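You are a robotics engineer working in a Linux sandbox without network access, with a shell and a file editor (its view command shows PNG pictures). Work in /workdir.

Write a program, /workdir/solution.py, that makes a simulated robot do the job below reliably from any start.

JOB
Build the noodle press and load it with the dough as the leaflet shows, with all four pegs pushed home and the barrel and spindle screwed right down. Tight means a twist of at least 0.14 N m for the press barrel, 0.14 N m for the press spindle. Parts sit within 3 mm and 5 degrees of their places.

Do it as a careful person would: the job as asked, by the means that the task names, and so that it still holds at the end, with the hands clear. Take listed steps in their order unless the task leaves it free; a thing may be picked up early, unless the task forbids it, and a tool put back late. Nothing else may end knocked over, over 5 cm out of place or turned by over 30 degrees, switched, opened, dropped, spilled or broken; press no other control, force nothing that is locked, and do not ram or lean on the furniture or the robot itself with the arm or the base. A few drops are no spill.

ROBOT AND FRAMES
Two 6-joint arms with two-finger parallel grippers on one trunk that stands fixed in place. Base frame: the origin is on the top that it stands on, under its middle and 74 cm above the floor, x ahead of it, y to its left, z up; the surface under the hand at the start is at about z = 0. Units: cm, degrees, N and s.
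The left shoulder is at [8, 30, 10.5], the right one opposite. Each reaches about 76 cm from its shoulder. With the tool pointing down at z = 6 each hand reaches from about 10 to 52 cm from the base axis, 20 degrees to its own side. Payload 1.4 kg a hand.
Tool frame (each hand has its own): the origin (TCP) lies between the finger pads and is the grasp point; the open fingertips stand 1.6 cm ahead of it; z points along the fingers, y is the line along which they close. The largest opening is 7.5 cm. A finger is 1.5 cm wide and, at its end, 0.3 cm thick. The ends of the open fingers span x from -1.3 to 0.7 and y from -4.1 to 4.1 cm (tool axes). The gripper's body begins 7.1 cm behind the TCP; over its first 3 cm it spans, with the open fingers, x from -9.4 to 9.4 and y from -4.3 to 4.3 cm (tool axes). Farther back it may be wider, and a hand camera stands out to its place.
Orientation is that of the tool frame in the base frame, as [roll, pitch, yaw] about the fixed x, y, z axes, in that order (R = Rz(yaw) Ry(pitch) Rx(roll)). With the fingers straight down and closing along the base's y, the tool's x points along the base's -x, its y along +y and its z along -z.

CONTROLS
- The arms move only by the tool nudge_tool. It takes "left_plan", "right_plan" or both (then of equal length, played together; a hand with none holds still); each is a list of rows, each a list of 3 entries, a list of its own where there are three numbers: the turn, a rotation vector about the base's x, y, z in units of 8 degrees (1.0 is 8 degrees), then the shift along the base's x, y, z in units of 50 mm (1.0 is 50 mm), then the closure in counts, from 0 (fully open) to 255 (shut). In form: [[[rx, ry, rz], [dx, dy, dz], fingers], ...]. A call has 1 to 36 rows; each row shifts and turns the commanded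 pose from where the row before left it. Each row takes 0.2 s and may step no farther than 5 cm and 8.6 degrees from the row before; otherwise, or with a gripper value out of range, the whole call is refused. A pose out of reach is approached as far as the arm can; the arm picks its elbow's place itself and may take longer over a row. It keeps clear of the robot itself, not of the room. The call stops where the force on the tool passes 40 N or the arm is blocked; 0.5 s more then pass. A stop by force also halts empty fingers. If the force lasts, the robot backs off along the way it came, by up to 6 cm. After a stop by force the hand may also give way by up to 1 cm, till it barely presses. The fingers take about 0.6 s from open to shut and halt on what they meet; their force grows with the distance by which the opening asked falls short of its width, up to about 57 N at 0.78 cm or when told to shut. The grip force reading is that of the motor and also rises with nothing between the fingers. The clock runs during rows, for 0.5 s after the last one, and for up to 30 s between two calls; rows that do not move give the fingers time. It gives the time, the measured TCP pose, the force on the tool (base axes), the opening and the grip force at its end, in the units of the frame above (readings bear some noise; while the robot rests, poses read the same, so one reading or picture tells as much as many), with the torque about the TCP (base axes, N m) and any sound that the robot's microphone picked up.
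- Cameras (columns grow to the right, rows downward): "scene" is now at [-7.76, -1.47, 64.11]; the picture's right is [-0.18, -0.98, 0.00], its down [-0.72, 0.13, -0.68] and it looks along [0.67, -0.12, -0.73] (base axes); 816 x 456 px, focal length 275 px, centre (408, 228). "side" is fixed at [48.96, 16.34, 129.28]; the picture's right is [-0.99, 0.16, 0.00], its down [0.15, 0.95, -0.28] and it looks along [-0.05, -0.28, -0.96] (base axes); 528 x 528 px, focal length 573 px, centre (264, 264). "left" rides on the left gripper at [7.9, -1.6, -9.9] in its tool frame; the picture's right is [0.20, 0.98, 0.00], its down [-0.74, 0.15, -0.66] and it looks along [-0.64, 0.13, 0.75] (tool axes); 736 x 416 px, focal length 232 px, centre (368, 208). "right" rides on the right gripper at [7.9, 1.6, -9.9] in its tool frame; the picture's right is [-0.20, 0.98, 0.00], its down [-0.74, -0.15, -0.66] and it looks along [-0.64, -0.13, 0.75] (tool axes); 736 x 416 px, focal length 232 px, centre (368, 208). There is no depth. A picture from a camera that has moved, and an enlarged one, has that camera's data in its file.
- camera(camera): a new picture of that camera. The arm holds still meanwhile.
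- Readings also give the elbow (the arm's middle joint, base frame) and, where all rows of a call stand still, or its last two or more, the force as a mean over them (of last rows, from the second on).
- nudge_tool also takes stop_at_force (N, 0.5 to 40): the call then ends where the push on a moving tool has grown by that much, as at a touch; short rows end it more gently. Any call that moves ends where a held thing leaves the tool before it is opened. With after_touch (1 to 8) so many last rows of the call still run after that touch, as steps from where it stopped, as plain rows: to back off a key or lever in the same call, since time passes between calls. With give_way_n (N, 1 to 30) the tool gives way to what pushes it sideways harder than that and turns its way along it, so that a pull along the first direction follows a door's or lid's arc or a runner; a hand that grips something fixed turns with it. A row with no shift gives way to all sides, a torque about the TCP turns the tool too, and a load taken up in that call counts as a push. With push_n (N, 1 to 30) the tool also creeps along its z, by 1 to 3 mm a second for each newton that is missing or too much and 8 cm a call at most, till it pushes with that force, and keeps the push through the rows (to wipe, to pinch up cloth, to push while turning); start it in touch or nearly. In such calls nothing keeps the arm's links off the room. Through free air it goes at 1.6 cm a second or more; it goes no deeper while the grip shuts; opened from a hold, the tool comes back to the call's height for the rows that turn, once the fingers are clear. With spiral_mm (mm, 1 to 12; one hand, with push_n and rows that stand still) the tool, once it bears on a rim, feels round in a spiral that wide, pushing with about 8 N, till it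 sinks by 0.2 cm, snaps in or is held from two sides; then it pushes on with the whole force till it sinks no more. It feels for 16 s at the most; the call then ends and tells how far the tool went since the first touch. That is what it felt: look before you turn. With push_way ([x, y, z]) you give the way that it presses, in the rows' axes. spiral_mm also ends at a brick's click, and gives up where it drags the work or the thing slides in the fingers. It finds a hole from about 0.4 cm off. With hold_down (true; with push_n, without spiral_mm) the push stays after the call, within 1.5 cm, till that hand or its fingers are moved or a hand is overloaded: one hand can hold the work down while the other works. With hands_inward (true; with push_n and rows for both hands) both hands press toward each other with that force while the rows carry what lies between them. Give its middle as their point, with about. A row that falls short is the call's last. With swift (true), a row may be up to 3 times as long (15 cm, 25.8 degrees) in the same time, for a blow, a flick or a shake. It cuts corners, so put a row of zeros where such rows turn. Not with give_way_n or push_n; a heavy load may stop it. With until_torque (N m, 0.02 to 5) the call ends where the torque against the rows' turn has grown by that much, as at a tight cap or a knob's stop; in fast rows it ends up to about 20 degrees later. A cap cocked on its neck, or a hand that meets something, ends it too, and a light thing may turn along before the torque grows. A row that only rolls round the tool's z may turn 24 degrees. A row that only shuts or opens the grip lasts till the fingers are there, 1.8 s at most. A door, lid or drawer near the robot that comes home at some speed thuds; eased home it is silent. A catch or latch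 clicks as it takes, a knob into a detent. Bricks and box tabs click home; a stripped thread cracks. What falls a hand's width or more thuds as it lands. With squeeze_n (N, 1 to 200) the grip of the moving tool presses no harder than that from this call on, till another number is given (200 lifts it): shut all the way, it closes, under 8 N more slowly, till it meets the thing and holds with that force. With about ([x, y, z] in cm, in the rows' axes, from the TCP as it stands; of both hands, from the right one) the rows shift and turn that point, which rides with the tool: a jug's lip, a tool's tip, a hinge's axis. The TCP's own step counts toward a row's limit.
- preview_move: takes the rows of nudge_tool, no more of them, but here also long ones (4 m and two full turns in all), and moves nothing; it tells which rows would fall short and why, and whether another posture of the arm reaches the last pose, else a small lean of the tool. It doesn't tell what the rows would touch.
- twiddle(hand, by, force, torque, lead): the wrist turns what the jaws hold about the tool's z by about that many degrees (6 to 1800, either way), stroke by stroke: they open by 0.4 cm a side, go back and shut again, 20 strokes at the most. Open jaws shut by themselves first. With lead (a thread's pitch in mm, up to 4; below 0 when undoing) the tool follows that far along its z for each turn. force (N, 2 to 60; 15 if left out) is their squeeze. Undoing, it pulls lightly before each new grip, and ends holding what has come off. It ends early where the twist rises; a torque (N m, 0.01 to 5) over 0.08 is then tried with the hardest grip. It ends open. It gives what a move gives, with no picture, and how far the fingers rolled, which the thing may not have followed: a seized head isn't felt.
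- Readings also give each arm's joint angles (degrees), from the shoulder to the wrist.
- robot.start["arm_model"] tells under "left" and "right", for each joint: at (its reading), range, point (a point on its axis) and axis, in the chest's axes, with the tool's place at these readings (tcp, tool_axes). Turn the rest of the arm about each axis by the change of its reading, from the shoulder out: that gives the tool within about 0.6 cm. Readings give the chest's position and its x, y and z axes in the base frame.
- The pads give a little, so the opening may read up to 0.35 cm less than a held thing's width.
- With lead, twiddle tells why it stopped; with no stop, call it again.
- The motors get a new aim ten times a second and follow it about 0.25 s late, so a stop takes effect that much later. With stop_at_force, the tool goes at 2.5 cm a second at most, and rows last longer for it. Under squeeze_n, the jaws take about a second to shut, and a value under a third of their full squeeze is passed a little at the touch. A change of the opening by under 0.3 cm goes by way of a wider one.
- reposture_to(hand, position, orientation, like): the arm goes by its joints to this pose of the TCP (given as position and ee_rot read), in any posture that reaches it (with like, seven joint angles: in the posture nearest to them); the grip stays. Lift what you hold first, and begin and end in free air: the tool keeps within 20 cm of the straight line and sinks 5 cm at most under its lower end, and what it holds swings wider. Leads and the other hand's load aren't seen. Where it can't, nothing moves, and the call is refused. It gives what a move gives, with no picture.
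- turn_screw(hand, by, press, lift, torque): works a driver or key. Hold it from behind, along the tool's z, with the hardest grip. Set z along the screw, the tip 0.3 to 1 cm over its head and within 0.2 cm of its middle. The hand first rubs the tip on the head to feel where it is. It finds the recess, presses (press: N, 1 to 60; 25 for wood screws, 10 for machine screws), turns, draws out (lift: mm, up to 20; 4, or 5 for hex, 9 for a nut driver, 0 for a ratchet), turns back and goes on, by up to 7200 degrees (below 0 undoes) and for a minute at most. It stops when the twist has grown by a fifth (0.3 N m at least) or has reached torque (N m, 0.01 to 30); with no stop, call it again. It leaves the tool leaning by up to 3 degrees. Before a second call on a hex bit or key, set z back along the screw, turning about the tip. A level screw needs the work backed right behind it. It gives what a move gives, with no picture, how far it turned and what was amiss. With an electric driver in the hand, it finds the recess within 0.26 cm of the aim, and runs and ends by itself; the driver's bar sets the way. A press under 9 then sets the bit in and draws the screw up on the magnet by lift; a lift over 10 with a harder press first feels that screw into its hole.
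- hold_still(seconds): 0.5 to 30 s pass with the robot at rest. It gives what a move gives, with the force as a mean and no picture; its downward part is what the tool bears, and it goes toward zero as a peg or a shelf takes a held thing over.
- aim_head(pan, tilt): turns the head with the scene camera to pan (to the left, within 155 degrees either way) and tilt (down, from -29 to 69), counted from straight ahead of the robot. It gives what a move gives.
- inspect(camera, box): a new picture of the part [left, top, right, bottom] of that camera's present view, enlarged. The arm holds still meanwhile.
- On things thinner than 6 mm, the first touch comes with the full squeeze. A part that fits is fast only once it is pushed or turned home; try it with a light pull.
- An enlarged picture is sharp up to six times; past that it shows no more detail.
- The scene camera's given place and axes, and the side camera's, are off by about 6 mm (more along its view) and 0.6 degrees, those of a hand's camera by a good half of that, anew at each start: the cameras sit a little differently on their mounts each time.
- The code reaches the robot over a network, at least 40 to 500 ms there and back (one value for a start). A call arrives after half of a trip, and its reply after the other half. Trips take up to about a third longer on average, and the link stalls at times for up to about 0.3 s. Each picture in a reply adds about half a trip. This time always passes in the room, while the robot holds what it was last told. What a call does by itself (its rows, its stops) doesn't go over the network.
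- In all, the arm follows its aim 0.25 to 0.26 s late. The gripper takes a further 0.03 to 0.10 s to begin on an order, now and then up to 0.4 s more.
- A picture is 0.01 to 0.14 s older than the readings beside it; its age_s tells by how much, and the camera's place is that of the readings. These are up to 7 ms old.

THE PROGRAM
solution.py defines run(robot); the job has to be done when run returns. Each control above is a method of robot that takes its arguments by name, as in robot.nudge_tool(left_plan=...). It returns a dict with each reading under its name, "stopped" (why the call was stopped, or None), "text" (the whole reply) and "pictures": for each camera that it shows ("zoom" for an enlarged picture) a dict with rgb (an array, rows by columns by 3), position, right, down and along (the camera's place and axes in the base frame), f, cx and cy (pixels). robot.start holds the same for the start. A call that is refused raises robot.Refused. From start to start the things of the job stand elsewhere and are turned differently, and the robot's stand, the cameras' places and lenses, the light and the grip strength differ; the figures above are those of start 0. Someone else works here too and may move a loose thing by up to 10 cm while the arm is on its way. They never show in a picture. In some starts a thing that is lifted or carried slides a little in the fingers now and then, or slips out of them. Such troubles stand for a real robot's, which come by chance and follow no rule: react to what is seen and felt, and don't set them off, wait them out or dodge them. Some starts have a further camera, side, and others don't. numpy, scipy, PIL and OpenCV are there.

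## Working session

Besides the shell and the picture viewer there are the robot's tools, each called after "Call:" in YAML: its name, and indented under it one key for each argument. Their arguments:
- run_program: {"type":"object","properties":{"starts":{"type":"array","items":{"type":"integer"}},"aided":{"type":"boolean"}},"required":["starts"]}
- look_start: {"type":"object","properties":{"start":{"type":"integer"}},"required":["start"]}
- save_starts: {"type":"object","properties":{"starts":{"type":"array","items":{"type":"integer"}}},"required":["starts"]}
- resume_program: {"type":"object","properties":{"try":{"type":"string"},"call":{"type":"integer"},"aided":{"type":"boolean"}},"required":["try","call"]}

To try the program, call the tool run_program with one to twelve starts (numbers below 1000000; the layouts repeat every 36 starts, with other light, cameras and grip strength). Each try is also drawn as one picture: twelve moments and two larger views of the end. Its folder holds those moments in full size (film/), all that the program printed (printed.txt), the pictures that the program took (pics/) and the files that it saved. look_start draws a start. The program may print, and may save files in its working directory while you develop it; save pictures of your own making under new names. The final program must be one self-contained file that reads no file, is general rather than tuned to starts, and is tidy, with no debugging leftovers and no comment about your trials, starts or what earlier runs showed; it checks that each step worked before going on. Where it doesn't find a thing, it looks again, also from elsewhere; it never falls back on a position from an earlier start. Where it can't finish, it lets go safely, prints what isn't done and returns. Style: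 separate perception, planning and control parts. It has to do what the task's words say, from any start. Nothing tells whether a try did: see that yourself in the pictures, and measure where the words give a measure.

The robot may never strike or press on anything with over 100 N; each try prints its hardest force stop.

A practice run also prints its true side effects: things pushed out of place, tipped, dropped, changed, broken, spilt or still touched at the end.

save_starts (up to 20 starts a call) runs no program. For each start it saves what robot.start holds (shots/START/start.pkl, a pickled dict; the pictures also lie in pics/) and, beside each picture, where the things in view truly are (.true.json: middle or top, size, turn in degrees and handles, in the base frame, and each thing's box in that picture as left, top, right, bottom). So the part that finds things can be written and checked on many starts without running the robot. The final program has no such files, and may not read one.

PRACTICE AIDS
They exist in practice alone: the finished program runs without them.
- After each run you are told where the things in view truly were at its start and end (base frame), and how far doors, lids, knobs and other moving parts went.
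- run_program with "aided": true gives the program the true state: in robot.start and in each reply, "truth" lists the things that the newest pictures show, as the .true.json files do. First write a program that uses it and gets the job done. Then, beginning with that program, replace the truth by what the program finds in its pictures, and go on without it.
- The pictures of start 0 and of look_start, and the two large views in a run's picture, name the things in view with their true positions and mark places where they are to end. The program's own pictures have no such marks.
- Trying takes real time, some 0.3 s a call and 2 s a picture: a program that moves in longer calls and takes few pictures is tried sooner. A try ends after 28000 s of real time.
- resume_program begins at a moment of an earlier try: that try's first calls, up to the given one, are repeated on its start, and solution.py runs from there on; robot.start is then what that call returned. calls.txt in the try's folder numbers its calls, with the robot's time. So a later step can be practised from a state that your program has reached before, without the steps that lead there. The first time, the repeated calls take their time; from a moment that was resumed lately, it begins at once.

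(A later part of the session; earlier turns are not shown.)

View /workdir/pics/a.png

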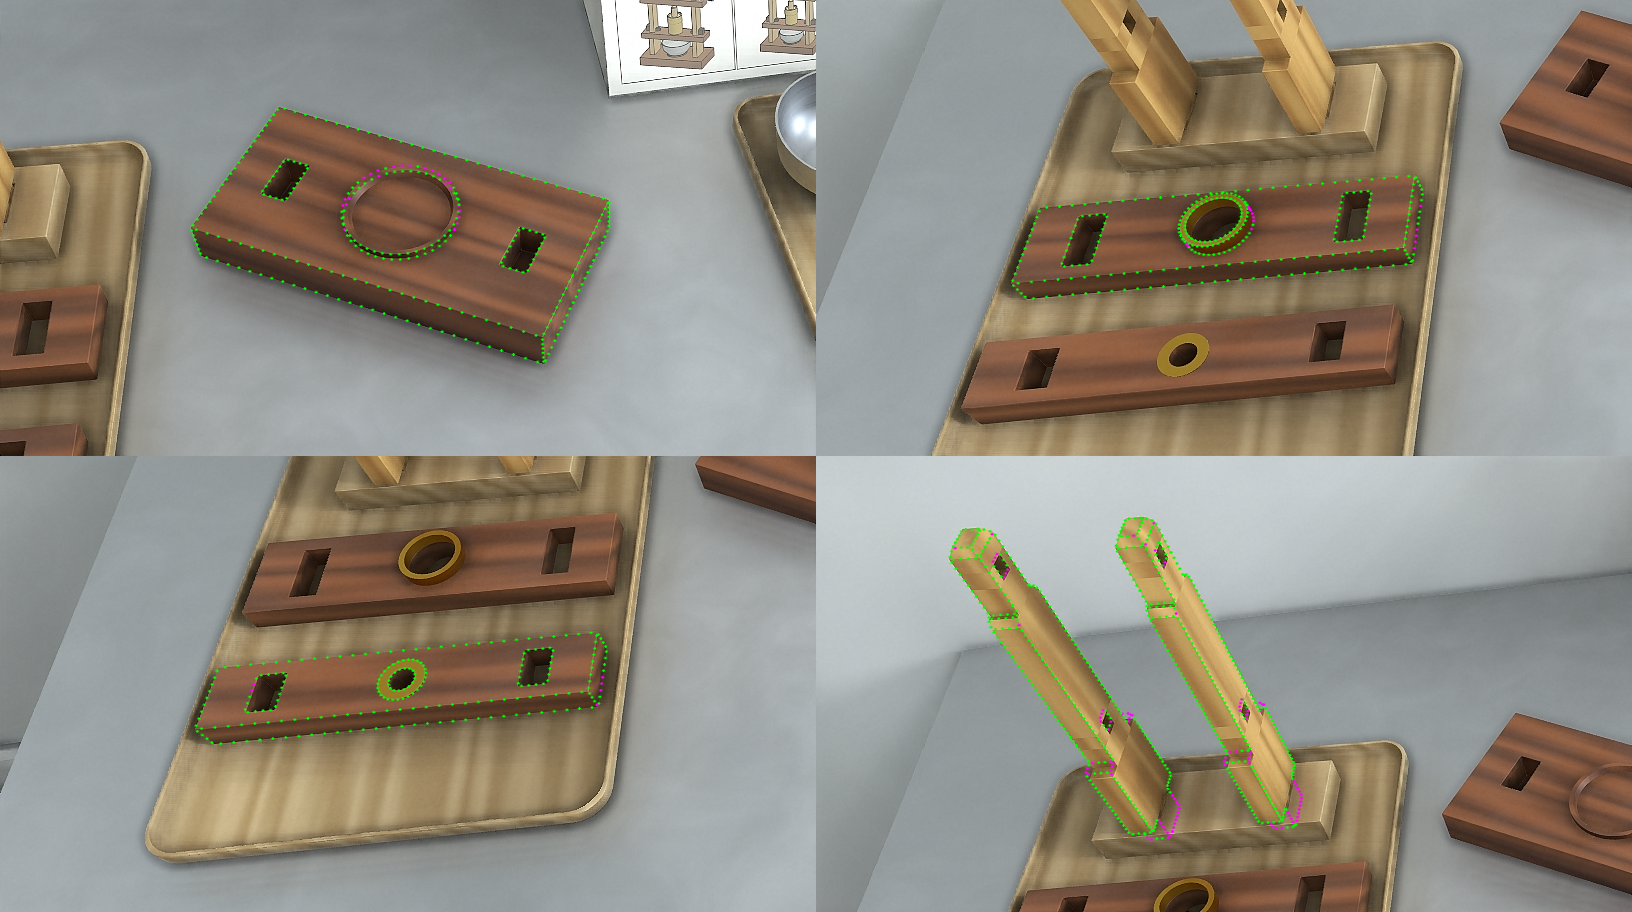

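```bash
cd /workdir; ls; ls src dev runs; wc -l src/* dev/*; cat dev/kin.py dev/lib.py dev/mk.sh dev/pv.py
```

```text
dev
pics
runs
shots
solution.py
src
start0
dev:
e1.py
e2.py
e3.py
f1.py
kin.py
lib.py
m1.py
m2.py
m3.py
mk.sh
pv.py
sheet.py

runs:
001_start0
004_start0
007_start12
007_start14
007_start18
007_start5
008_start14

src:
10_geometry.py
20_shapes.py
25_parts.py
30_fit.py
  123 src/10_geometry.py
  116 src/20_shapes.py
   24 src/25_parts.py
  223 src/30_fit.py
   20 dev/e1.py
   31 dev/e2.py
   48 dev/e3.py
   22 dev/f1.py
   47 dev/kin.py
   91 dev/lib.py
   22 dev/m1.py
   19 dev/m2.py
   19 dev/m3.py
    2 dev/mk.sh
   21 dev/pv.py
    9 dev/sheet.py
  837 total
import numpy as np
from scipy.spatial.transform import Rotation as Rot
D=np.pi/180
def rx(a): c,s=np.cos(a*D),np.sin(a*D); return np.array([[1,0,0],[0,c,-s],[0,s,c]])
def ry(a): c,s=np.cos(a*D),np.sin(a*D); return np.array([[c,0,s],[0,1,0],[-s,0,c]])
def rz(a): c,s=np.cos(a*D),np.sin(a*D); return np.array([[c,-s,0],[s,c,0],[0,0,1]])
def rpy(e): return rz(e[2])@ry(e[1])@rx(e[0])
SG={'left':1,'right':-1}
LO=np.array([-148,-88,2,-88,2,-118.]);HI=np.array([173,118,175,88,178,118.])
L1=26.4;L2=np.hypot(24.5,6);A2=np.degrees(np.arctan2(6,24.5));L3=7.4;TCP=np.array([4.4,0,16.62])
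def fk(h,q,full=False):
    s=SG[h]
    R=rz(-s*q[0]); p0=np.array([6,30*s,10.5])+R@[2,0,0]
    R=R@ry(q[1]); p1=p0+R@[0,0,L1]
    R=R@ry(q[2]); p2=p1+R@[-6,0,24.5]
    R=R@ry(q[3]); p3=p2+R@[0,0,L3]
    R=R@rx(-s*(q[4]-90))@rz(-s*q[5])
    p=p3+R@TCP
    return (p,R,[p0,p1,p2,p3]) if full else (p,R)
def ik(h,p,R):
    s=SG[h]
    w=p-R@TCP-[6,30*s,10.5]
    az=np.degrees(np.arctan2(w[1],w[0]))
    M=rz(-az)@R; z=M[:,2]
    b=np.degrees(np.arcsin(np.clip(-z[1],-1,1)))
    pit=np.degrees(np.arctan2(z[0],z[2]))
    if pit<-60: pit+=360
    N=rx(-b)@ry(-pit)@M
    g=np.degrees(np.arctan2(N[1,0],N[0,0]))
    r=np.hypot(w[0],w[1])-2-L3*np.sin(pit*D); hh=w[2]-L3*np.cos(pit*D)
    d=np.hypot(r,hh); c=(d*d-L1*L1-L2*L2)/(2*L1*L2)
    if abs(c)>1: return None
    e=np.degrees(np.arccos(c))
    q1=np.degrees(np.arctan2(r,hh)-np.arctan2(L2*np.sin(e*D),L1+L2*np.cos(e*D)))
    return np.array([-s*az,q1,e+A2,pit-q1-e-A2,90-s*b,-s*g])
def margin(q):
    if q is None: return -99
    r=2+L1*np.sin(q[1]*D)+L2*np.sin((q[1]+q[2]-A2)*D)+L3*np.sin((q[1]+q[2]+q[3])*D)
    return min(np.min(q-LO),np.min(HI-q),q[2]-A2-10,(r-9)*2)
if __name__=='__main__':
    import pickle
    for k in range(8):
        s=pickle.load(open('/workdir/shots/%d/start.pkl'%k,'rb'))
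        for h in SG:
            m=s['arm_model'][h]; q=np.delete(m['at'],2)
            p,R=fk(h,q)
            print(k,h,np.round(p-np.array(s[h+'_position']),2),np.round(Rot.from_matrix(R@rpy(s[h+'_ee_rot']).T).as_rotvec()/D,2),np.round(ik(h,p,R)-q,3), np.round(np.array(m['axis'])[[0,5,6]],1).tolist())
import time, pickle
from PIL import Image
_LOG=[]
def print(*a):
    if not _LOG: _LOG.append(open('log.txt','w'))
    _LOG[0].write(' '.join(str(x) for x in a)+'\n'); _LOG[0].flush()
np.set_printoptions(precision=2,suppress=True,linewidth=200)
def tool(az,tilt,roll=0,side=0):
    "tool leaning outward by tilt toward azimuth az"
    return rz(az)@ry(180-tilt)@rx(side)@rz(roll)
def rv(R): return Rot.from_matrix(R).as_rotvec()/D
def mat(v): return Rot.from_rotvec(np.array(v)*D).as_matrix()
def proj(c,P):
    P=np.atleast_2d(P)-c['position']
    z=P@c['along']
    return np.c_[c['cx']+c['f']*(P@c['right'])/z,c['cy']+c['f']*(P@c['down'])/z]
class Rig:
    def __init__(s,robot):
        s.r=robot; s.last=robot.start; s.cams=dict(robot.start['pictures']); s.n=0
        s.cmd={h:s.pose(h) for h in SG}; s.grip={h:0 for h in SG}; s.log=[]
    def pose(s,h): return np.array(s.last[h+'_position']),rpy(s.last[h+'_ee_rot'])
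    def q(s,h): return np.delete(s.last[h+'_joint angles'],2)
    def call(s,name,**k):
        t=time.time(); r=getattr(s.r,name)(**k); s.n+=1
        if 'left_position' in r: s.last=r
        for c,v in r['pictures'].items(): s.cams[c]=v
        s.dt=time.time()-t
        return r
    def path(s,h,poses,grip=None,**k):
        if grip is not None: s.grip[h]=grip
        rows=[]; p0,R0=s.cmd[h]
        for p,R in poses:
            rows.append([(rv(R@R0.T)/8).tolist(),((p-p0)/5).tolist(),s.grip[h]]); p0,R0=p,R
        for i in range(0,len(rows),36):
            r=s.call('nudge_tool',**{h+'_plan':rows[i:i+36]},**k)
            if r['stopped']: break
        s.cmd[h]=(p0,R0)
        if r['stopped']: print('STOP',r['stopped']); s.cmd[h]=s.pose(h)
        return r
    def line(s,h,p,R=None,step=3,**k):
        p0,R0=s.cmd[h]; R=R0 if R is None else R; p=np.array(p,float)
        v=rv(R@R0.T); n=int(max(np.linalg.norm(p-p0)/step,np.linalg.norm(v)/7))+1
        return s.path(h,[(p0+(p-p0)*t,mat(v*t)@R0) for t in np.arange(1,n+1)/n],**k)
    def joint(s,h,q,**k):
        q0=ik(h,*s.cmd[h]); q=np.array(q,float); n=1
        while True:
            P=[fk(h,q0+(q-q0)*t) for t in np.arange(n+1)/n]
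            if all(np.linalg.norm(a[0]-b[0])<4 and np.linalg.norm(rv(a[1]@b[1].T))<8 for a,b in zip(P,P[1:])): break
            n+=1
        return s.path(h,P[1:],**k)
    def go(s,h,p,R,**k):
        q=ik(h,np.array(p,float),R); assert margin(q)>0,(q,p)
        return s.joint(h,q,**k)
    def say(s,h,tag=''):
        p,R=s.pose(h); pc,Rc=s.cmd[h]; qc=ik(h,pc,Rc)
        print(tag,'#%d t%.0f'%(s.n,s.last['time']),h,'p',p,'dp',p-pc,'dr',rv(R@Rc.T),'dq',None if qc is None else s.q(h)-qc,'F',s.last[h+'_wrist_force'],'open',s.last[h+'_opening'],'real %.1f'%s.dt)
    def zoom(s,cam,P,half,name=None):
        c=s.cams[cam]; u=proj(c,P)[0]; H,W=c['rgb'].shape[:2]
        hw=c['f']*half/np.dot(np.array(P)-c['position'],c['along']); hh=hw; hw=hh*W/H
        b=[max(0,u[0]-hw),max(0,u[1]-hh),min(W,u[0]+hw),min(H,u[1]+hh)]
        r=s.call('inspect',camera=cam,box=[int(round(x)) for x in b])
        if name: s.keep(name,r['pictures']['zoom'],cam)
        return r['pictures']['zoom']
    def keep(s,name,pic,cam=None):
        Image.fromarray(pic['rgb']).save(name+'.png')
        d={k:v for k,v in s.last.items() if k!='pictures'}
        pickle.dump(dict(pic=pic,read=d,cam=cam),open(name+'.pkl','wb'))
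    def shot(s,cam,name=None):
        r=s.call('camera',camera=cam)
        if name: s.keep(name,r['pictures'][cam],cam)
        return r['pictures'][cam]
CAM={'left':(np.array([7.9,-1.6,-9.9]),np.array([[0.20,0.98,0.0],[-0.74,0.15,-0.66],[-0.64,0.13,0.75]]).T),
     'right':(np.array([7.9,1.6,-9.9]),np.array([[-0.20,0.98,0.0],[-0.74,-0.15,-0.66],[-0.64,-0.13,0.75]]).T)}
HANDPTS=np.array([[0,4,1.6],[0,-4,1.6],[-9,5,-7],[-9,-5,-7],[0,6,-7],[0,-6,-7],[9,0,-11],[4,0,-11],[-4.4,0,-12],[-12,0,-17],[0,0,-4]])
def safe(h,q,truth,zmin=9):
    if margin(q)<3: return False
    p,R,J=fk(h,q,True)
    P=np.r_[p+HANDPTS@R.T,[J[1]+(J[2]-J[1])*t for t in (0,.3,.6,1)],[J[3]]]
    if P[:,2].min()<zmin: return False
    if P[:,0].max()>55: return False
    if (np.hypot(P[:,0]+8,P[:,1])<10).any(): return False
    if (np.hypot(P[:,0]-6,P[:,1]+30*SG[h])<16).any(): return False
    if ((np.hypot(P[:11,0]-6,P[:11,1]-30*SG[h])<12)&(P[:11,2]<28)).any(): return False
    for t in truth:
        if t['name']=='press post':
            c=t['centre']
            if ((np.hypot(P[:,0]-c[0],P[:,1]-c[1])<7)&(P[:,2]<32)).any(): return False
    return True
def safepath(h,a,b,truth,zmin=8):
    return all(safe(h,a+(b-a)*t,truth,zmin) for t in np.linspace(0,1,25))
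def campose(h,p,R): return p+R@CAM[h][0],R@CAM[h][1]
#!/bin/sh
cd /workdir; cat dev/kin.py | sed '/^if __name__/,$d' > solution.py; cat dev/lib.py "$@" >> solution.py
import pickle,glob,sys,time
def L(*names):
    return ''.join(open(f).read() for n in names for f in sorted(glob.glob('/workdir/src/%s*.py'%n)))
def camT(c):
    T=np.eye(4); R=np.c_[c['right'],c['down'],c['along']]; U,_,V=np.linalg.svd(R); T[:3,:3]=U@V; T[:3,3]=c['position']; return T
def draw(view,sights,name=None,scale=1):
    im=cv2.resize(view.rgb,None,fx=scale,fy=scale,interpolation=cv2.INTER_CUBIC).copy()
    for s in sights:
        if s.view is not view or not len(s.points): continue
        u=(view.project(apply(s.pose.T,s.points))+.5)*scale-.5
        sup=s.support if len(getattr(s,'support',[]))==len(u) else np.ones(len(u))
        for p,w in zip(u,sup): cv2.circle(im,(int(p[0]*16),int(p[1]*16)),12,(0,255,0) if w>.5 else (255,0,255),-1,cv2.LINE_AA,4)
    if name: cv2.imwrite(name,im[...,::-1])
    return im
def sheet(ims,cols,name):
    w=max(i.shape[1] for i in ims);h=max(i.shape[0] for i in ims)
    o=np.zeros((((len(ims)-1)//cols+1)*h,cols*w,3),np.uint8)
    for k,i in enumerate(ims): o[(k//cols)*h:(k//cols)*h+i.shape[0],(k%cols)*w:(k%cols)*w+i.shape[1]]=i
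    cv2.imwrite(name,o[...,::-1])
def true_pose(t):
    return shift(t['centre'][0],t['centre'][1],t['foot_top_z'][0])@rot_z(t['yaw'])
```

```bash
cd /workdir; cat src/10_geometry.py src/20_shapes.py src/25_parts.py src/30_fit.py dev/f1.py
```

```text
"""Builds the noodle press of the leaflet and loads it with the dough.

Parts: geometry, models, perception, planning, control, and the job itself.
Units are cm and degrees; a pose is a 4 x 4 matrix in the robot's base frame.
"""
import itertools

import cv2
import numpy as np
from scipy.spatial import ConvexHull
from scipy.spatial.transform import Rotation

# ======================================================================
# Geometry
# ======================================================================

RAD = np.pi / 180
UP = np.array([0.0, 0.0, 1.0])


def _turn_about(axis, degrees):
    i, j = (axis + 1) % 3, (axis + 2) % 3
    angle = np.asarray(degrees, float) * RAD
    T = np.zeros(angle.shape + (4, 4))
    T[..., axis, axis] = T[..., 3, 3] = 1
    T[..., i, i] = T[..., j, j] = np.cos(angle)
    T[..., j, i] = np.sin(angle)
    T[..., i, j] = -T[..., j, i]
    return T


def rot_x(degrees):
    return _turn_about(0, degrees)


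def rot_y(degrees):
    return _turn_about(1, degrees)


def rot_z(degrees):
    return _turn_about(2, degrees)


def shift(x, y=None, z=None):
    T = np.eye(4)
    T[:3, 3] = x if y is None else (x, y, z)
    return T


def inverse(T):
    out = np.eye(4)
    out[:3, :3] = T[:3, :3].T
    out[:3, 3] = -T[:3, :3].T @ T[:3, 3]
    return out


def apply(T, points):
    return np.asarray(points, float) @ T[:3, :3].T + T[:3, 3]


def unit(v):
    v = np.asarray(v, float)
    return v / np.maximum(np.linalg.norm(v, axis=-1, keepdims=True), 1e-9)


def length(v):
    return float(np.linalg.norm(v))


def wrap(degrees, period=360.0):
    return (degrees + period / 2) % period - period / 2


def azimuth(v):
    return float(np.arctan2(v[1], v[0]) / RAD)


def yaw_of(T):
    return azimuth(T[:3, 0])


def angle_between(a, b):
    return float(np.arccos(np.clip(unit(a) @ unit(b), -1, 1)) / RAD)


def tilt_of(T):
    return angle_between(T[:3, 2], UP)


def level(T):
    """The pose with the same origin and heading, standing upright."""
    return shift(T[:3, 3]) @ rot_z(yaw_of(T))


def moved(T, step):
    """T turned about its origin by step[:3] (radians) and shifted by step[3:]."""
    out = T.copy()
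    out[:3, :3] = Rotation.from_rotvec(step[:3]).as_matrix() @ T[:3, :3]
    out[:3, 3] += step[3:]
    return out


def step_between(A, B):
    """The step that moves pose A to pose B."""
    turn = Rotation.from_matrix(B[:3, :3] @ A[:3, :3].T).as_rotvec()
    return np.r_[turn, B[:3, 3] - A[:3, 3]]


def distance_between(A, B):
    """How far two poses lie apart: cm and degrees."""
    step = step_between(A, B)
    return length(step[3:]), length(step[:3]) / RAD


def turned_about(point, axis, degrees):
    """The motion that turns the world about an axis through a point."""
    turn = moved(np.eye(4), np.r_[unit(axis) * degrees * RAD, 0, 0, 0])
    return shift(point) @ turn @ shift(-np.asarray(point, float))


def spread(turn, move):
    """Covariance of a step from standard deviations in degrees and cm."""
    return np.diag(np.r_[np.broadcast_to(turn, 3) * RAD, np.broadcast_to(move, 3)] ** 2)


# ======================================================================
# Models: shapes of the parts and of the hand
# ======================================================================

class Shape:
    """A rigid thing: convex solids, and the edges that a camera sees on it."""

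    def __init__(self, spacing=0.3):
        self.spacing = spacing
        self.corners = []          # vertices of each convex solid
        self.planes = []           # its faces as rows (normal, offset)
        self.points = np.zeros((0, 3))
        self.tangents = np.zeros((0, 3))
        self.weights = np.zeros(0)
        self.cones = []            # (frame, r0, z0, r1, z1): their outlines depend on the view

    def solid(self, corners):
        corners = np.asarray(corners, float)
        self.corners.append(corners)
        self.planes.append(np.unique(np.round(ConvexHull(corners).equations, 6), axis=0))
        return self

    def block(self, low, high):
        return self.solid(list(itertools.product(*zip(low, high))))

    def _add(self, points, tangents, weight):
        self.points = np.r_[self.points, points]
        self.tangents = np.r_[self.tangents, np.broadcast_to(tangents, points.shape)]
        self.weights = np.r_[self.weights, np.full(len(points), weight)]

    def line(self, a, b, weight=1.0):
        a, b = np.asarray(a, float), np.asarray(b, float)
        if length(b - a) > 0.2:
            count = int(np.ceil(np.clip(length(b - a) / self.spacing, 1, 30)))
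            self._add(a + np.outer((np.arange(count) + 0.5) / count, b - a), unit(b - a), weight)

    def loop(self, corners, weight=1.0):
        for a, b in zip(corners, np.roll(corners, -1, axis=0)):
            self.line(a, b, weight)

    def ring(self, radius, z, weight=1.0, frame=np.eye(4)):
        count = int(np.clip(2 * np.pi * radius / self.spacing, 16, 80))
        angle = np.arange(count) * 2 * np.pi / count
        c, s = np.cos(angle), np.sin(angle)
        self._add(apply(frame, np.c_[radius * c, radius * s, np.full(count, z)]),
                  np.c_[-s, c, 0 * c] @ frame[:3, :3].T, weight)

    def loft(self, sections, frame=np.eye(4), crease=0.4):
        """A square bar from sections (z, half width along x, half width along y)."""
        rims = [apply(frame, rectangle(hx, hy, z)) for z, hx, hy in sections]
        for k, rim in enumerate(rims):
            near = [sections[n] for n in (k - 1, k + 1) if 0 <= n < len(sections)]
            for side in range(4):
                across = 2 if side % 2 == 0 else 1
                flush = len(near) == 2 and all(abs(n[across] - sections[k][across]) < 1e-6 for n in near)
                if not flush:
                    self.line(rim[side], rim[(side + 1) % 4], 1.0 if len(near) == 1 else crease)
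        for k in range(len(rims) - 1):
            for a, b in zip(rims[k], rims[k + 1]):
                self.line(a, b)
            if sections[k + 1][0] - sections[k][0] > 1e-6:
                self.solid(np.r_[rims[k], rims[k + 1]])
        return self

    def lathe(self, profile, frame=np.eye(4)):
        """A turned body from profile points (radius, z, weight of the ring there)."""
        angle = np.arange(16) * np.pi / 8
        circle = np.c_[np.cos(angle), np.sin(angle), 0 * angle]
        for radius, z, weight in profile:
            if weight:
                self.ring(radius, z, weight, frame)
        for (r0, z0, _), (r1, z1, _) in zip(profile, profile[1:]):
            if z1 - z0 > 1e-6:
                self.solid(apply(frame, np.r_[circle * r0 + UP * z0, circle * r1 + UP * z1]))
                if z1 - z0 > 0.35:
                    self.cones.append((frame, r0, z0, r1, z1))
        return self

    def edges(self, eye):
        """Points, tangents and weights of the edges and outlines for an eye in the shape's frame."""
        points, tangents, weights = [self.points], [self.tangents], [self.weights]
        for frame, r0, z0, r1, z1 in self.cones:
            e = apply(inverse(frame), eye)
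            cosine = (r0 + (r1 - r0) / (z1 - z0) * (e[2] - z0)) / max(length(e[:2]), 1e-6)
            if abs(cosine) < 0.98:
                count = int(np.ceil(np.hypot(z1 - z0, r1 - r0) / self.spacing))
                for side in (-1, 1):
                    angle = np.arctan2(e[1], e[0]) + side * np.arccos(cosine)
                    out = np.array([np.cos(angle), np.sin(angle), 0])
                    a, b = apply(frame, [out * r0 + UP * z0, out * r1 + UP * z1])
                    points.append(a + np.outer((np.arange(count) + 0.5) / count, b - a))
                    tangents.append(np.tile(unit(b - a), (count, 1)))
                    weights.append(np.ones(count))
        return np.concatenate(points), np.concatenate(tangents), np.concatenate(weights)

    def hides(self, eye, points, grow=-0.02):
        """Which points lie behind the shape for this eye; all in the shape's frame."""
        hidden = np.zeros(len(points), bool)
        for planes in self.planes:
            start = planes[:, :3] @ eye + planes[:, 3] - grow
            rate = (points - eye) @ planes[:, :3].T
            with np.errstate(divide='ignore', invalid='ignore'):
                cross = -start / rate
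            enter = np.where(rate < 0, cross, 0).max(1)
            leave = np.where(rate >= 0, cross, 1).min(1)
            hidden |= np.maximum(enter, 0) < np.minimum(leave, 1)
        return hidden

    def vertices(self):
        return np.concatenate(self.corners)


def rectangle(hx, hy, z, x=0.0, y=0.0):
    return np.array([[x - hx, y - hy, z], [x + hx, y - hy, z], [x + hx, y + hy, z], [x - hx, y + hy, z]])


DIM=dict(base_h=2.7,mort_x=0.85,mort_y=1.55,pitch=8.05,ring_o=3.55,ring_i=3.2,ring_h=3.2,
  bed_h=1.7,bslot_x=.88,bslot_y=1.87,col_o=2.0,col_i=1.65,col_h=2.6,
  mslot_x=.88,mslot_y=1.27,nut_o=1.4,nut_i=.77,
  p_ten=2.2,p_tenw=1.5,p_low=2.8,p_s1=8.6,p_mid=1.8,p_s2=20.8,p_c2=.55,p_s2w=1.52,p_top=1.2,p_ct=.5,p_tw=.85,p_tt=.5,p_hw=.53,p_h1=10.2,p_h2=22.8,p_hh=1.1,p_t=.8)
def make(d):
    S={}
    s=Shape(.5).loft([(0,11.5,5.5),(d['base_h'],11.5,5.5)])
    for k in (-1,1): s.loop(rectangle(d['mort_x'],d['mort_y'],d['base_h'],k*d['pitch']),1.6)
    s.ring(d['ring_o'],d['ring_h'],.2); s.ring(d['ring_o'],d['base_h'],.2); S['base']=s
    s=Shape(.5).loft([(0,11.5,2.8),(d['bed_h'],11.5,2.8)])
    for k in (-1,1): s.loop(rectangle(d['bslot_x'],d['bslot_y'],d['bed_h'],k*d['pitch']),1.6)
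    s.spacing=.3; s.lathe([(d['col_o'],d['bed_h'],.8),(d['col_o'],d['col_h'],1.5)]); s.ring(d['col_i'],d['col_h'],1.5); S['bed']=s
    s=Shape(.5).loft([(0,11.5,2.1),(2,11.5,2.1)])
    for k in (-1,1): s.loop(rectangle(d['mslot_x'],d['mslot_y'],2,k*d['pitch']),1.6)
    s.spacing=.3; s.ring(d['nut_o'],2,1.5); s.ring(d['nut_i'],2,1.5); S['beam']=s
    t=d['p_t']
    s=Shape(.4).loft([(0,t,d['p_tenw']),(d['p_ten'],t,d['p_tenw']),(d['p_ten'],t,d['p_low']),(d['p_s1'],t,d['p_low']),(d['p_s1'],t,d['p_mid']),(d['p_s2']-d['p_c2'],t,d['p_mid']),(d['p_s2'],t,d['p_s2w']),(d['p_s2'],t,d['p_top']),(25.3-d['p_ct'],t,d['p_top']),(25.3,d['p_tt'],d['p_tw'])])
    for k in (-1,1):
        for z in (d['p_h1'],d['p_h2']):
            w=d['p_hw']; s.loop(np.array([[k*t,-w,z],[k*t,w,z],[k*t,w,z+d['p_hh']],[k*t,-w,z+d['p_hh']]]),1.6)
    S['post']=s
    return S


# ======================================================================
# Perception: fitting the models to the edges in pictures
# ======================================================================

class Estimate:
    """A pose with the covariance of its error; without one it counts as known."""

    def __init__(self, T, cov=None):
        self.T = T.copy()
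        self.cov = cov


class View:
    """A picture with the place of the camera that took it."""
    COLOUR_AXES = np.array([[0.3, 0.5, 0.2], [1.3, -1.3, 0.0], [0.5, 0.5, -1.0]], np.float32)

    def __init__(self, picture, camera, covers=()):
        self.rgb = picture['rgb']
        self.f = float(picture['f'])
        self.centre = np.array([picture['cx'], picture['cy']], float) - 0.5
        self.size = np.array(self.rgb.shape[1::-1])
        self.camera = camera
        self.covers = list(covers)     # (shape, pose, margin) of what may stand in the way
        self._smooth = {}

    @property
    def eye(self):
        return self.camera.T[:3, 3]

    def local(self, points):
        return (np.asarray(points, float) - self.eye) @ self.camera.T[:3, :3]

    def project(self, points):
        p = self.local(points)
        return self.centre + self.f * p[..., :2] / np.maximum(p[..., 2:], 1e-3)

    def rays(self, pixels):
        p = (np.asarray(pixels, float) - self.centre) / self.f
        return np.concatenate([p, np.ones(p.shape[:-1] + (1,))], -1) @ self.camera.T[:3, :3].T

    def on_plane(self, pixels, z):
        rays = self.rays(pixels)
        return self.eye + rays * ((z - self.eye[2]) / np.minimum(rays[..., 2:], -1e-3))

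    def inside(self, pixels, border=3):
        return np.all((pixels >= border) & (pixels <= self.size - 1 - border), -1)

    def pixels_per_cm(self, point):
        return self.f / max(self.local(point)[2], 3.0)

    def smooth(self, blur):
        """Brightness and two colour differences, blurred by about so many pixels."""
        blur = 0.7 * 1.6 ** max(0, round(np.log(max(blur, 0.7) / 0.7) / np.log(1.6)))
        if blur not in self._smooth:
            image = self.rgb.astype(np.float32) @ self.COLOUR_AXES.T
            self._smooth[blur] = cv2.GaussianBlur(image, (0, 0), blur)
        return self._smooth[blur]

    def covered(self, points, skip=None):
        hidden = np.zeros(len(points), bool)
        for shape, T, margin in self.covers:
            if T is not skip:
                back = inverse(T)
                hidden |= shape.hides(apply(back, self.eye), apply(back, points), margin)
        return hidden


def sample(image, pixels):
    """The image's values at pixels given as an array of shape (rows, columns, 2)."""
    return cv2.remap(image, pixels.astype(np.float32), None, cv2.INTER_LINEAR, borderMode=cv2.BORDER_REPLICATE)


class Sight:
    """One shape as one view shows it."""
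    CONTRAST = 9.0      # a step of so many grey levels counts as half an edge

    def __init__(self, view, shape, pose, others=()):
        self.view, self.shape, self.pose = view, shape, pose
        self.others = others           # (shape, estimate) of fitted things that may hide this one

    def trace(self):
        """Works out which edge points are in sight, and their normals in the picture."""
        view, T = self.view, self.pose.T
        eye = apply(inverse(T), view.eye)
        points, tangents, weights = self.shape.edges(eye)
        world = apply(T, points)
        pixels = view.project(world)
        along = view.project(world + 0.1 * tangents @ T[:3, :3].T) - pixels
        stretch = np.linalg.norm(along, axis=1) * view.local(world)[:, 2] / (0.1 * view.f)
        keep = np.flatnonzero(view.inside(pixels) & (view.local(world)[:, 2] > 2) & (stretch > 0.15))
        keep = keep[~self.shape.hides(eye, points[keep])]
        keep = keep[~view.covered(world[keep])]
        for shape, other in self.others:
            back = inverse(other.T)
            keep = keep[~shape.hides(apply(back, view.eye), apply(back, world[keep]))]
        self.points, self.pixels = points[keep], pixels[keep]
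        self.along = unit(along[keep])
        self.normals = self.along[:, ::-1] * [-1, 1]
        side = 0.06 * unit(np.cross(tangents[keep], self.points - eye))
        behind = [self.shape.hides(eye, eye + 3 * (self.points + s * side - eye), 0.0) for s in (1, -1)]
        self.outline = behind[0] != behind[1]
        self.weights = np.where(self.outline, 1.0, 0.6 * weights[keep]) * np.minimum(stretch[keep] + 0.2, 1)
        return len(keep)

    def search(self, reach):
        """Finds the three strongest edges within reach (pixels) across each point."""
        step = max(reach / 8, 0.6)
        count = int(np.ceil(reach / step)) + 3
        offsets = np.arange(-count, count + 1) * step
        image = self.view.smooth(step * 0.8)
        line = self.pixels[:, None] + offsets[None, :, None] * self.normals[:, None]
        values = sum(sample(image, line + k * max(step, 1.5) * self.along[:, None]) for k in (-1, 0, 1)) / 3
        rise = np.linalg.norm(values[:, 4:] + values[:, 3:-1] - values[:, 1:-3] - values[:, :-4], axis=2) / 2
        left, mid, right = rise[:, :-2], rise[:, 1:-1], rise[:, 2:]
        peaks = np.where((mid >= left) & (mid > right), mid, 0)
        fine = 0.5 * (left - right) / np.minimum(left - 2 * mid + right, -1e-3)
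        best = np.argsort(-peaks, axis=1)[:, :3]
        found = np.take_along_axis(peaks, best, 1)
        self.offsets = np.take_along_axis(offsets[3:-3] + np.clip(fine, -0.5, 0.5) * step, best, 1)
        self.strengths = (found / (found + self.CONTRAST)) ** 2

    def equations(self, sigma):
        """Residuals, their weights, and their gradients with respect to the world points."""
        view = self.view
        world = apply(self.pose.T, self.points)
        local = view.local(world)
        residuals = np.sum((view.project(world) - self.pixels) * self.normals, 1)[:, None] - self.offsets
        likely = self.strengths * np.exp(-0.5 * (residuals / sigma) ** 2)
        share = likely / (likely.sum(1, keepdims=True) + 0.08)
        self.support = share.sum(1)
        residual = (share * residuals).sum(1) / np.maximum(self.support, 1e-9)
        slope = np.c_[self.normals, -np.sum(self.normals * local[:, :2], 1) / local[:, 2]] * view.f / local[:, 2:]
        return world, residual, self.weights * self.support, slope @ view.camera.T[:3, :3].T

    def quality(self):
        """The share of the outline and of the marked edges that the picture bears out."""
        if self.weights.sum() < 6:
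            return 0.0
        return float(self.weights @ self.support / self.weights.sum())

    def scale(self):
        return self.view.pixels_per_cm(apply(self.pose.T, self.shape.vertices().mean(0)))


def fit(sights, reaches=(0.4, 0.2, 0.1), priors=None):
    """Moves the unknown poses of things and cameras till the models lie on the pictures' edges.

    Each estimate ends with its new covariance. priors maps an estimate to the pose that it
    is expected at, if that is not where it begins."""
    unknown = []
    for sight in sights:
        for estimate in (sight.pose, sight.view.camera):
            if estimate.cov is not None and estimate not in unknown:
                unknown.append(estimate)
    slot = {estimate: slice(6 * k, 6 * k + 6) for k, estimate in enumerate(unknown)}
    expected = {estimate: (priors or {}).get(estimate, estimate.T).copy() for estimate in unknown}
    stiffness = {estimate: np.linalg.inv(estimate.cov) for estimate in unknown}
    size = 6 * len(unknown)
    H = None
    for stage, reach in enumerate(reaches):
        seen = [sight for sight in sights if sight.trace()]
        pixels = [max(reach * sight.scale(), 2.4 + 1.2 * (len(reaches) - 1 - stage)) for sight in seen]
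        for sight, span in zip(seen, pixels):
            sight.search(span)
        for share in (0.6, 0.45, 0.35, 0.3):
            H, g = np.zeros((size, size)), np.zeros(size)
            for estimate in unknown:
                H[slot[estimate], slot[estimate]] = stiffness[estimate]
                g[slot[estimate]] = stiffness[estimate] @ step_between(expected[estimate], estimate.T)
            for sight, span in zip(seen, pixels):
                world, residual, weight, slope = sight.equations(share * span)
                J = np.zeros((len(world), size))
                for estimate, sign in ((sight.pose, 1), (sight.view.camera, -1)):
                    if estimate in slot:
                        J[:, slot[estimate]] = sign * np.c_[np.cross(world - estimate.T[:3, 3], slope), slope]
                weight = weight / (0.9 ** 2 + (0.04 * sight.scale()) ** 2)
                H += J.T @ (J * weight[:, None])
                g += J.T @ (weight * residual)
            if size:
                step = -np.linalg.solve(H, g)
                for estimate in unknown:
                    estimate.T = moved(estimate.T, step[slot[estimate]])
    if size:
        cov = np.linalg.inv(H)
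        for estimate in unknown:
            estimate.cov = cov[slot[estimate], slot[estimate]]
    return [sight.quality() for sight in sights]


class EdgeMap:
    """Coarse maps of edge strength by direction, for searching a wider area."""
    DIRECTIONS = 8

    def __init__(self, view, shrink):
        self.shrink = shrink = max(shrink, 1.0)
        image = cv2.resize(view.smooth(0.7 * shrink), None, fx=1 / shrink, fy=1 / shrink)
        gx, gy = (cv2.Sobel(image, cv2.CV_32F, *d) / 3 for d in ((1, 0), (0, 1)))
        xx, xy, yy = (gx * gx).sum(2), (gx * gy).sum(2), (gy * gy).sum(2)
        total = np.sqrt(xx + yy)
        maps = []
        for angle in np.arange(self.DIRECTIONS) * np.pi / self.DIRECTIONS:
            c, s = float(np.cos(angle)), float(np.sin(angle))
            aligned = (c * c * xx + 2 * c * s * xy + s * s * yy) / (xx + yy + 1e-3)
            strength = total / (total + 20) * aligned ** 3
            maps.append(cv2.GaussianBlur(strength, (0, 0), 0.8) - cv2.GaussianBlur(strength, (0, 0), 4) * 0.6)
        self.maps = np.array(maps)

    def best_shift(self, sights, reach):
        """The shift in pixels, within reach, that lays the traced sights best on edges, and its score."""
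        n = int(np.ceil(reach / self.shrink)) + 1
        padded = np.pad(self.maps, ((0, 0), (n + 1, n + 1), (n + 1, n + 1)))
        total, weight = np.zeros((2 * n + 1, 2 * n + 1), np.float32), 0.0
        for sight in sights:
            cells = np.round((sight.pixels + 0.5) / self.shrink + 0.5).astype(int)
            ways = np.round(np.arctan2(*sight.normals.T[::-1]) / np.pi * self.DIRECTIONS).astype(int)
            for (u, v), way, w in zip(cells, ways % self.DIRECTIONS, sight.weights):
                total += w * padded[way, v:v + 2 * n + 1, u:u + 2 * n + 1]
            weight += sight.weights.sum()
        total -= 0.02 * weight * np.add.outer(*[np.linspace(-1, 1, 2 * n + 1) ** 2] * 2)
        v, u = np.unravel_index(total.argmax(), total.shape)
        return np.array([u - n, v - n]) * self.shrink, total[v, u] / (weight + 5)
exec(open('/workdir/dev/pv.py').read()); exec(L('10','20','25','30'))
np.set_printoptions(precision=2,suppress=True,linewidth=200)
S=make(DIM); ims=[]
for st in (12,14,18,5):
    d='/workdir/runs/007_start%d/'%st; tr=pickle.load(open(d+'start.pkl','rb'))['truth']
    pics={n:pickle.load(open(d+'sc_%s.pkl'%n,'rb'))['pic'] for n in S}
    cam=Estimate(camT(pics['base']),spread(.6,.6)); c0=cam.T.copy()
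    V={n:View(p,cam) for n,p in pics.items()}
    sights=[];E=[]
    for t in tr:
        n=t['name'].split()[-1]
        if n in S:
            e=Estimate(true_pose(t),spread([.01,.01,.3],[.03,.03,.01 if n!='post' else .03])); E.append((n,e,e.T.copy()))
            sights.append(Sight(V[n],S[n],e))
    t0=time.time()
    s=sights[0]; s.trace(); sh,sc=EdgeMap(s.view,3).best_shift([s],50)
    cam.T=cam.T@rot_y(-sh[0]/s.view.f/RAD)@rot_x(sh[1]/s.view.f/RAD)
    q=fit(sights,(.8,.4,.2,.1),{cam:c0}); st_=step_between(c0,cam.T)
    print(st,sh,np.array(q),st_[:3]/RAD,st_[3:],time.time()-t0)
    for n,e,T in E: x=step_between(T,e.T); print('  ',n,x[:3]/RAD,x[3:])
    if st==12: ims=[draw(v,sights) for v in V.values()]
sheet(ims,2,'/workdir/pics/a.png')
```

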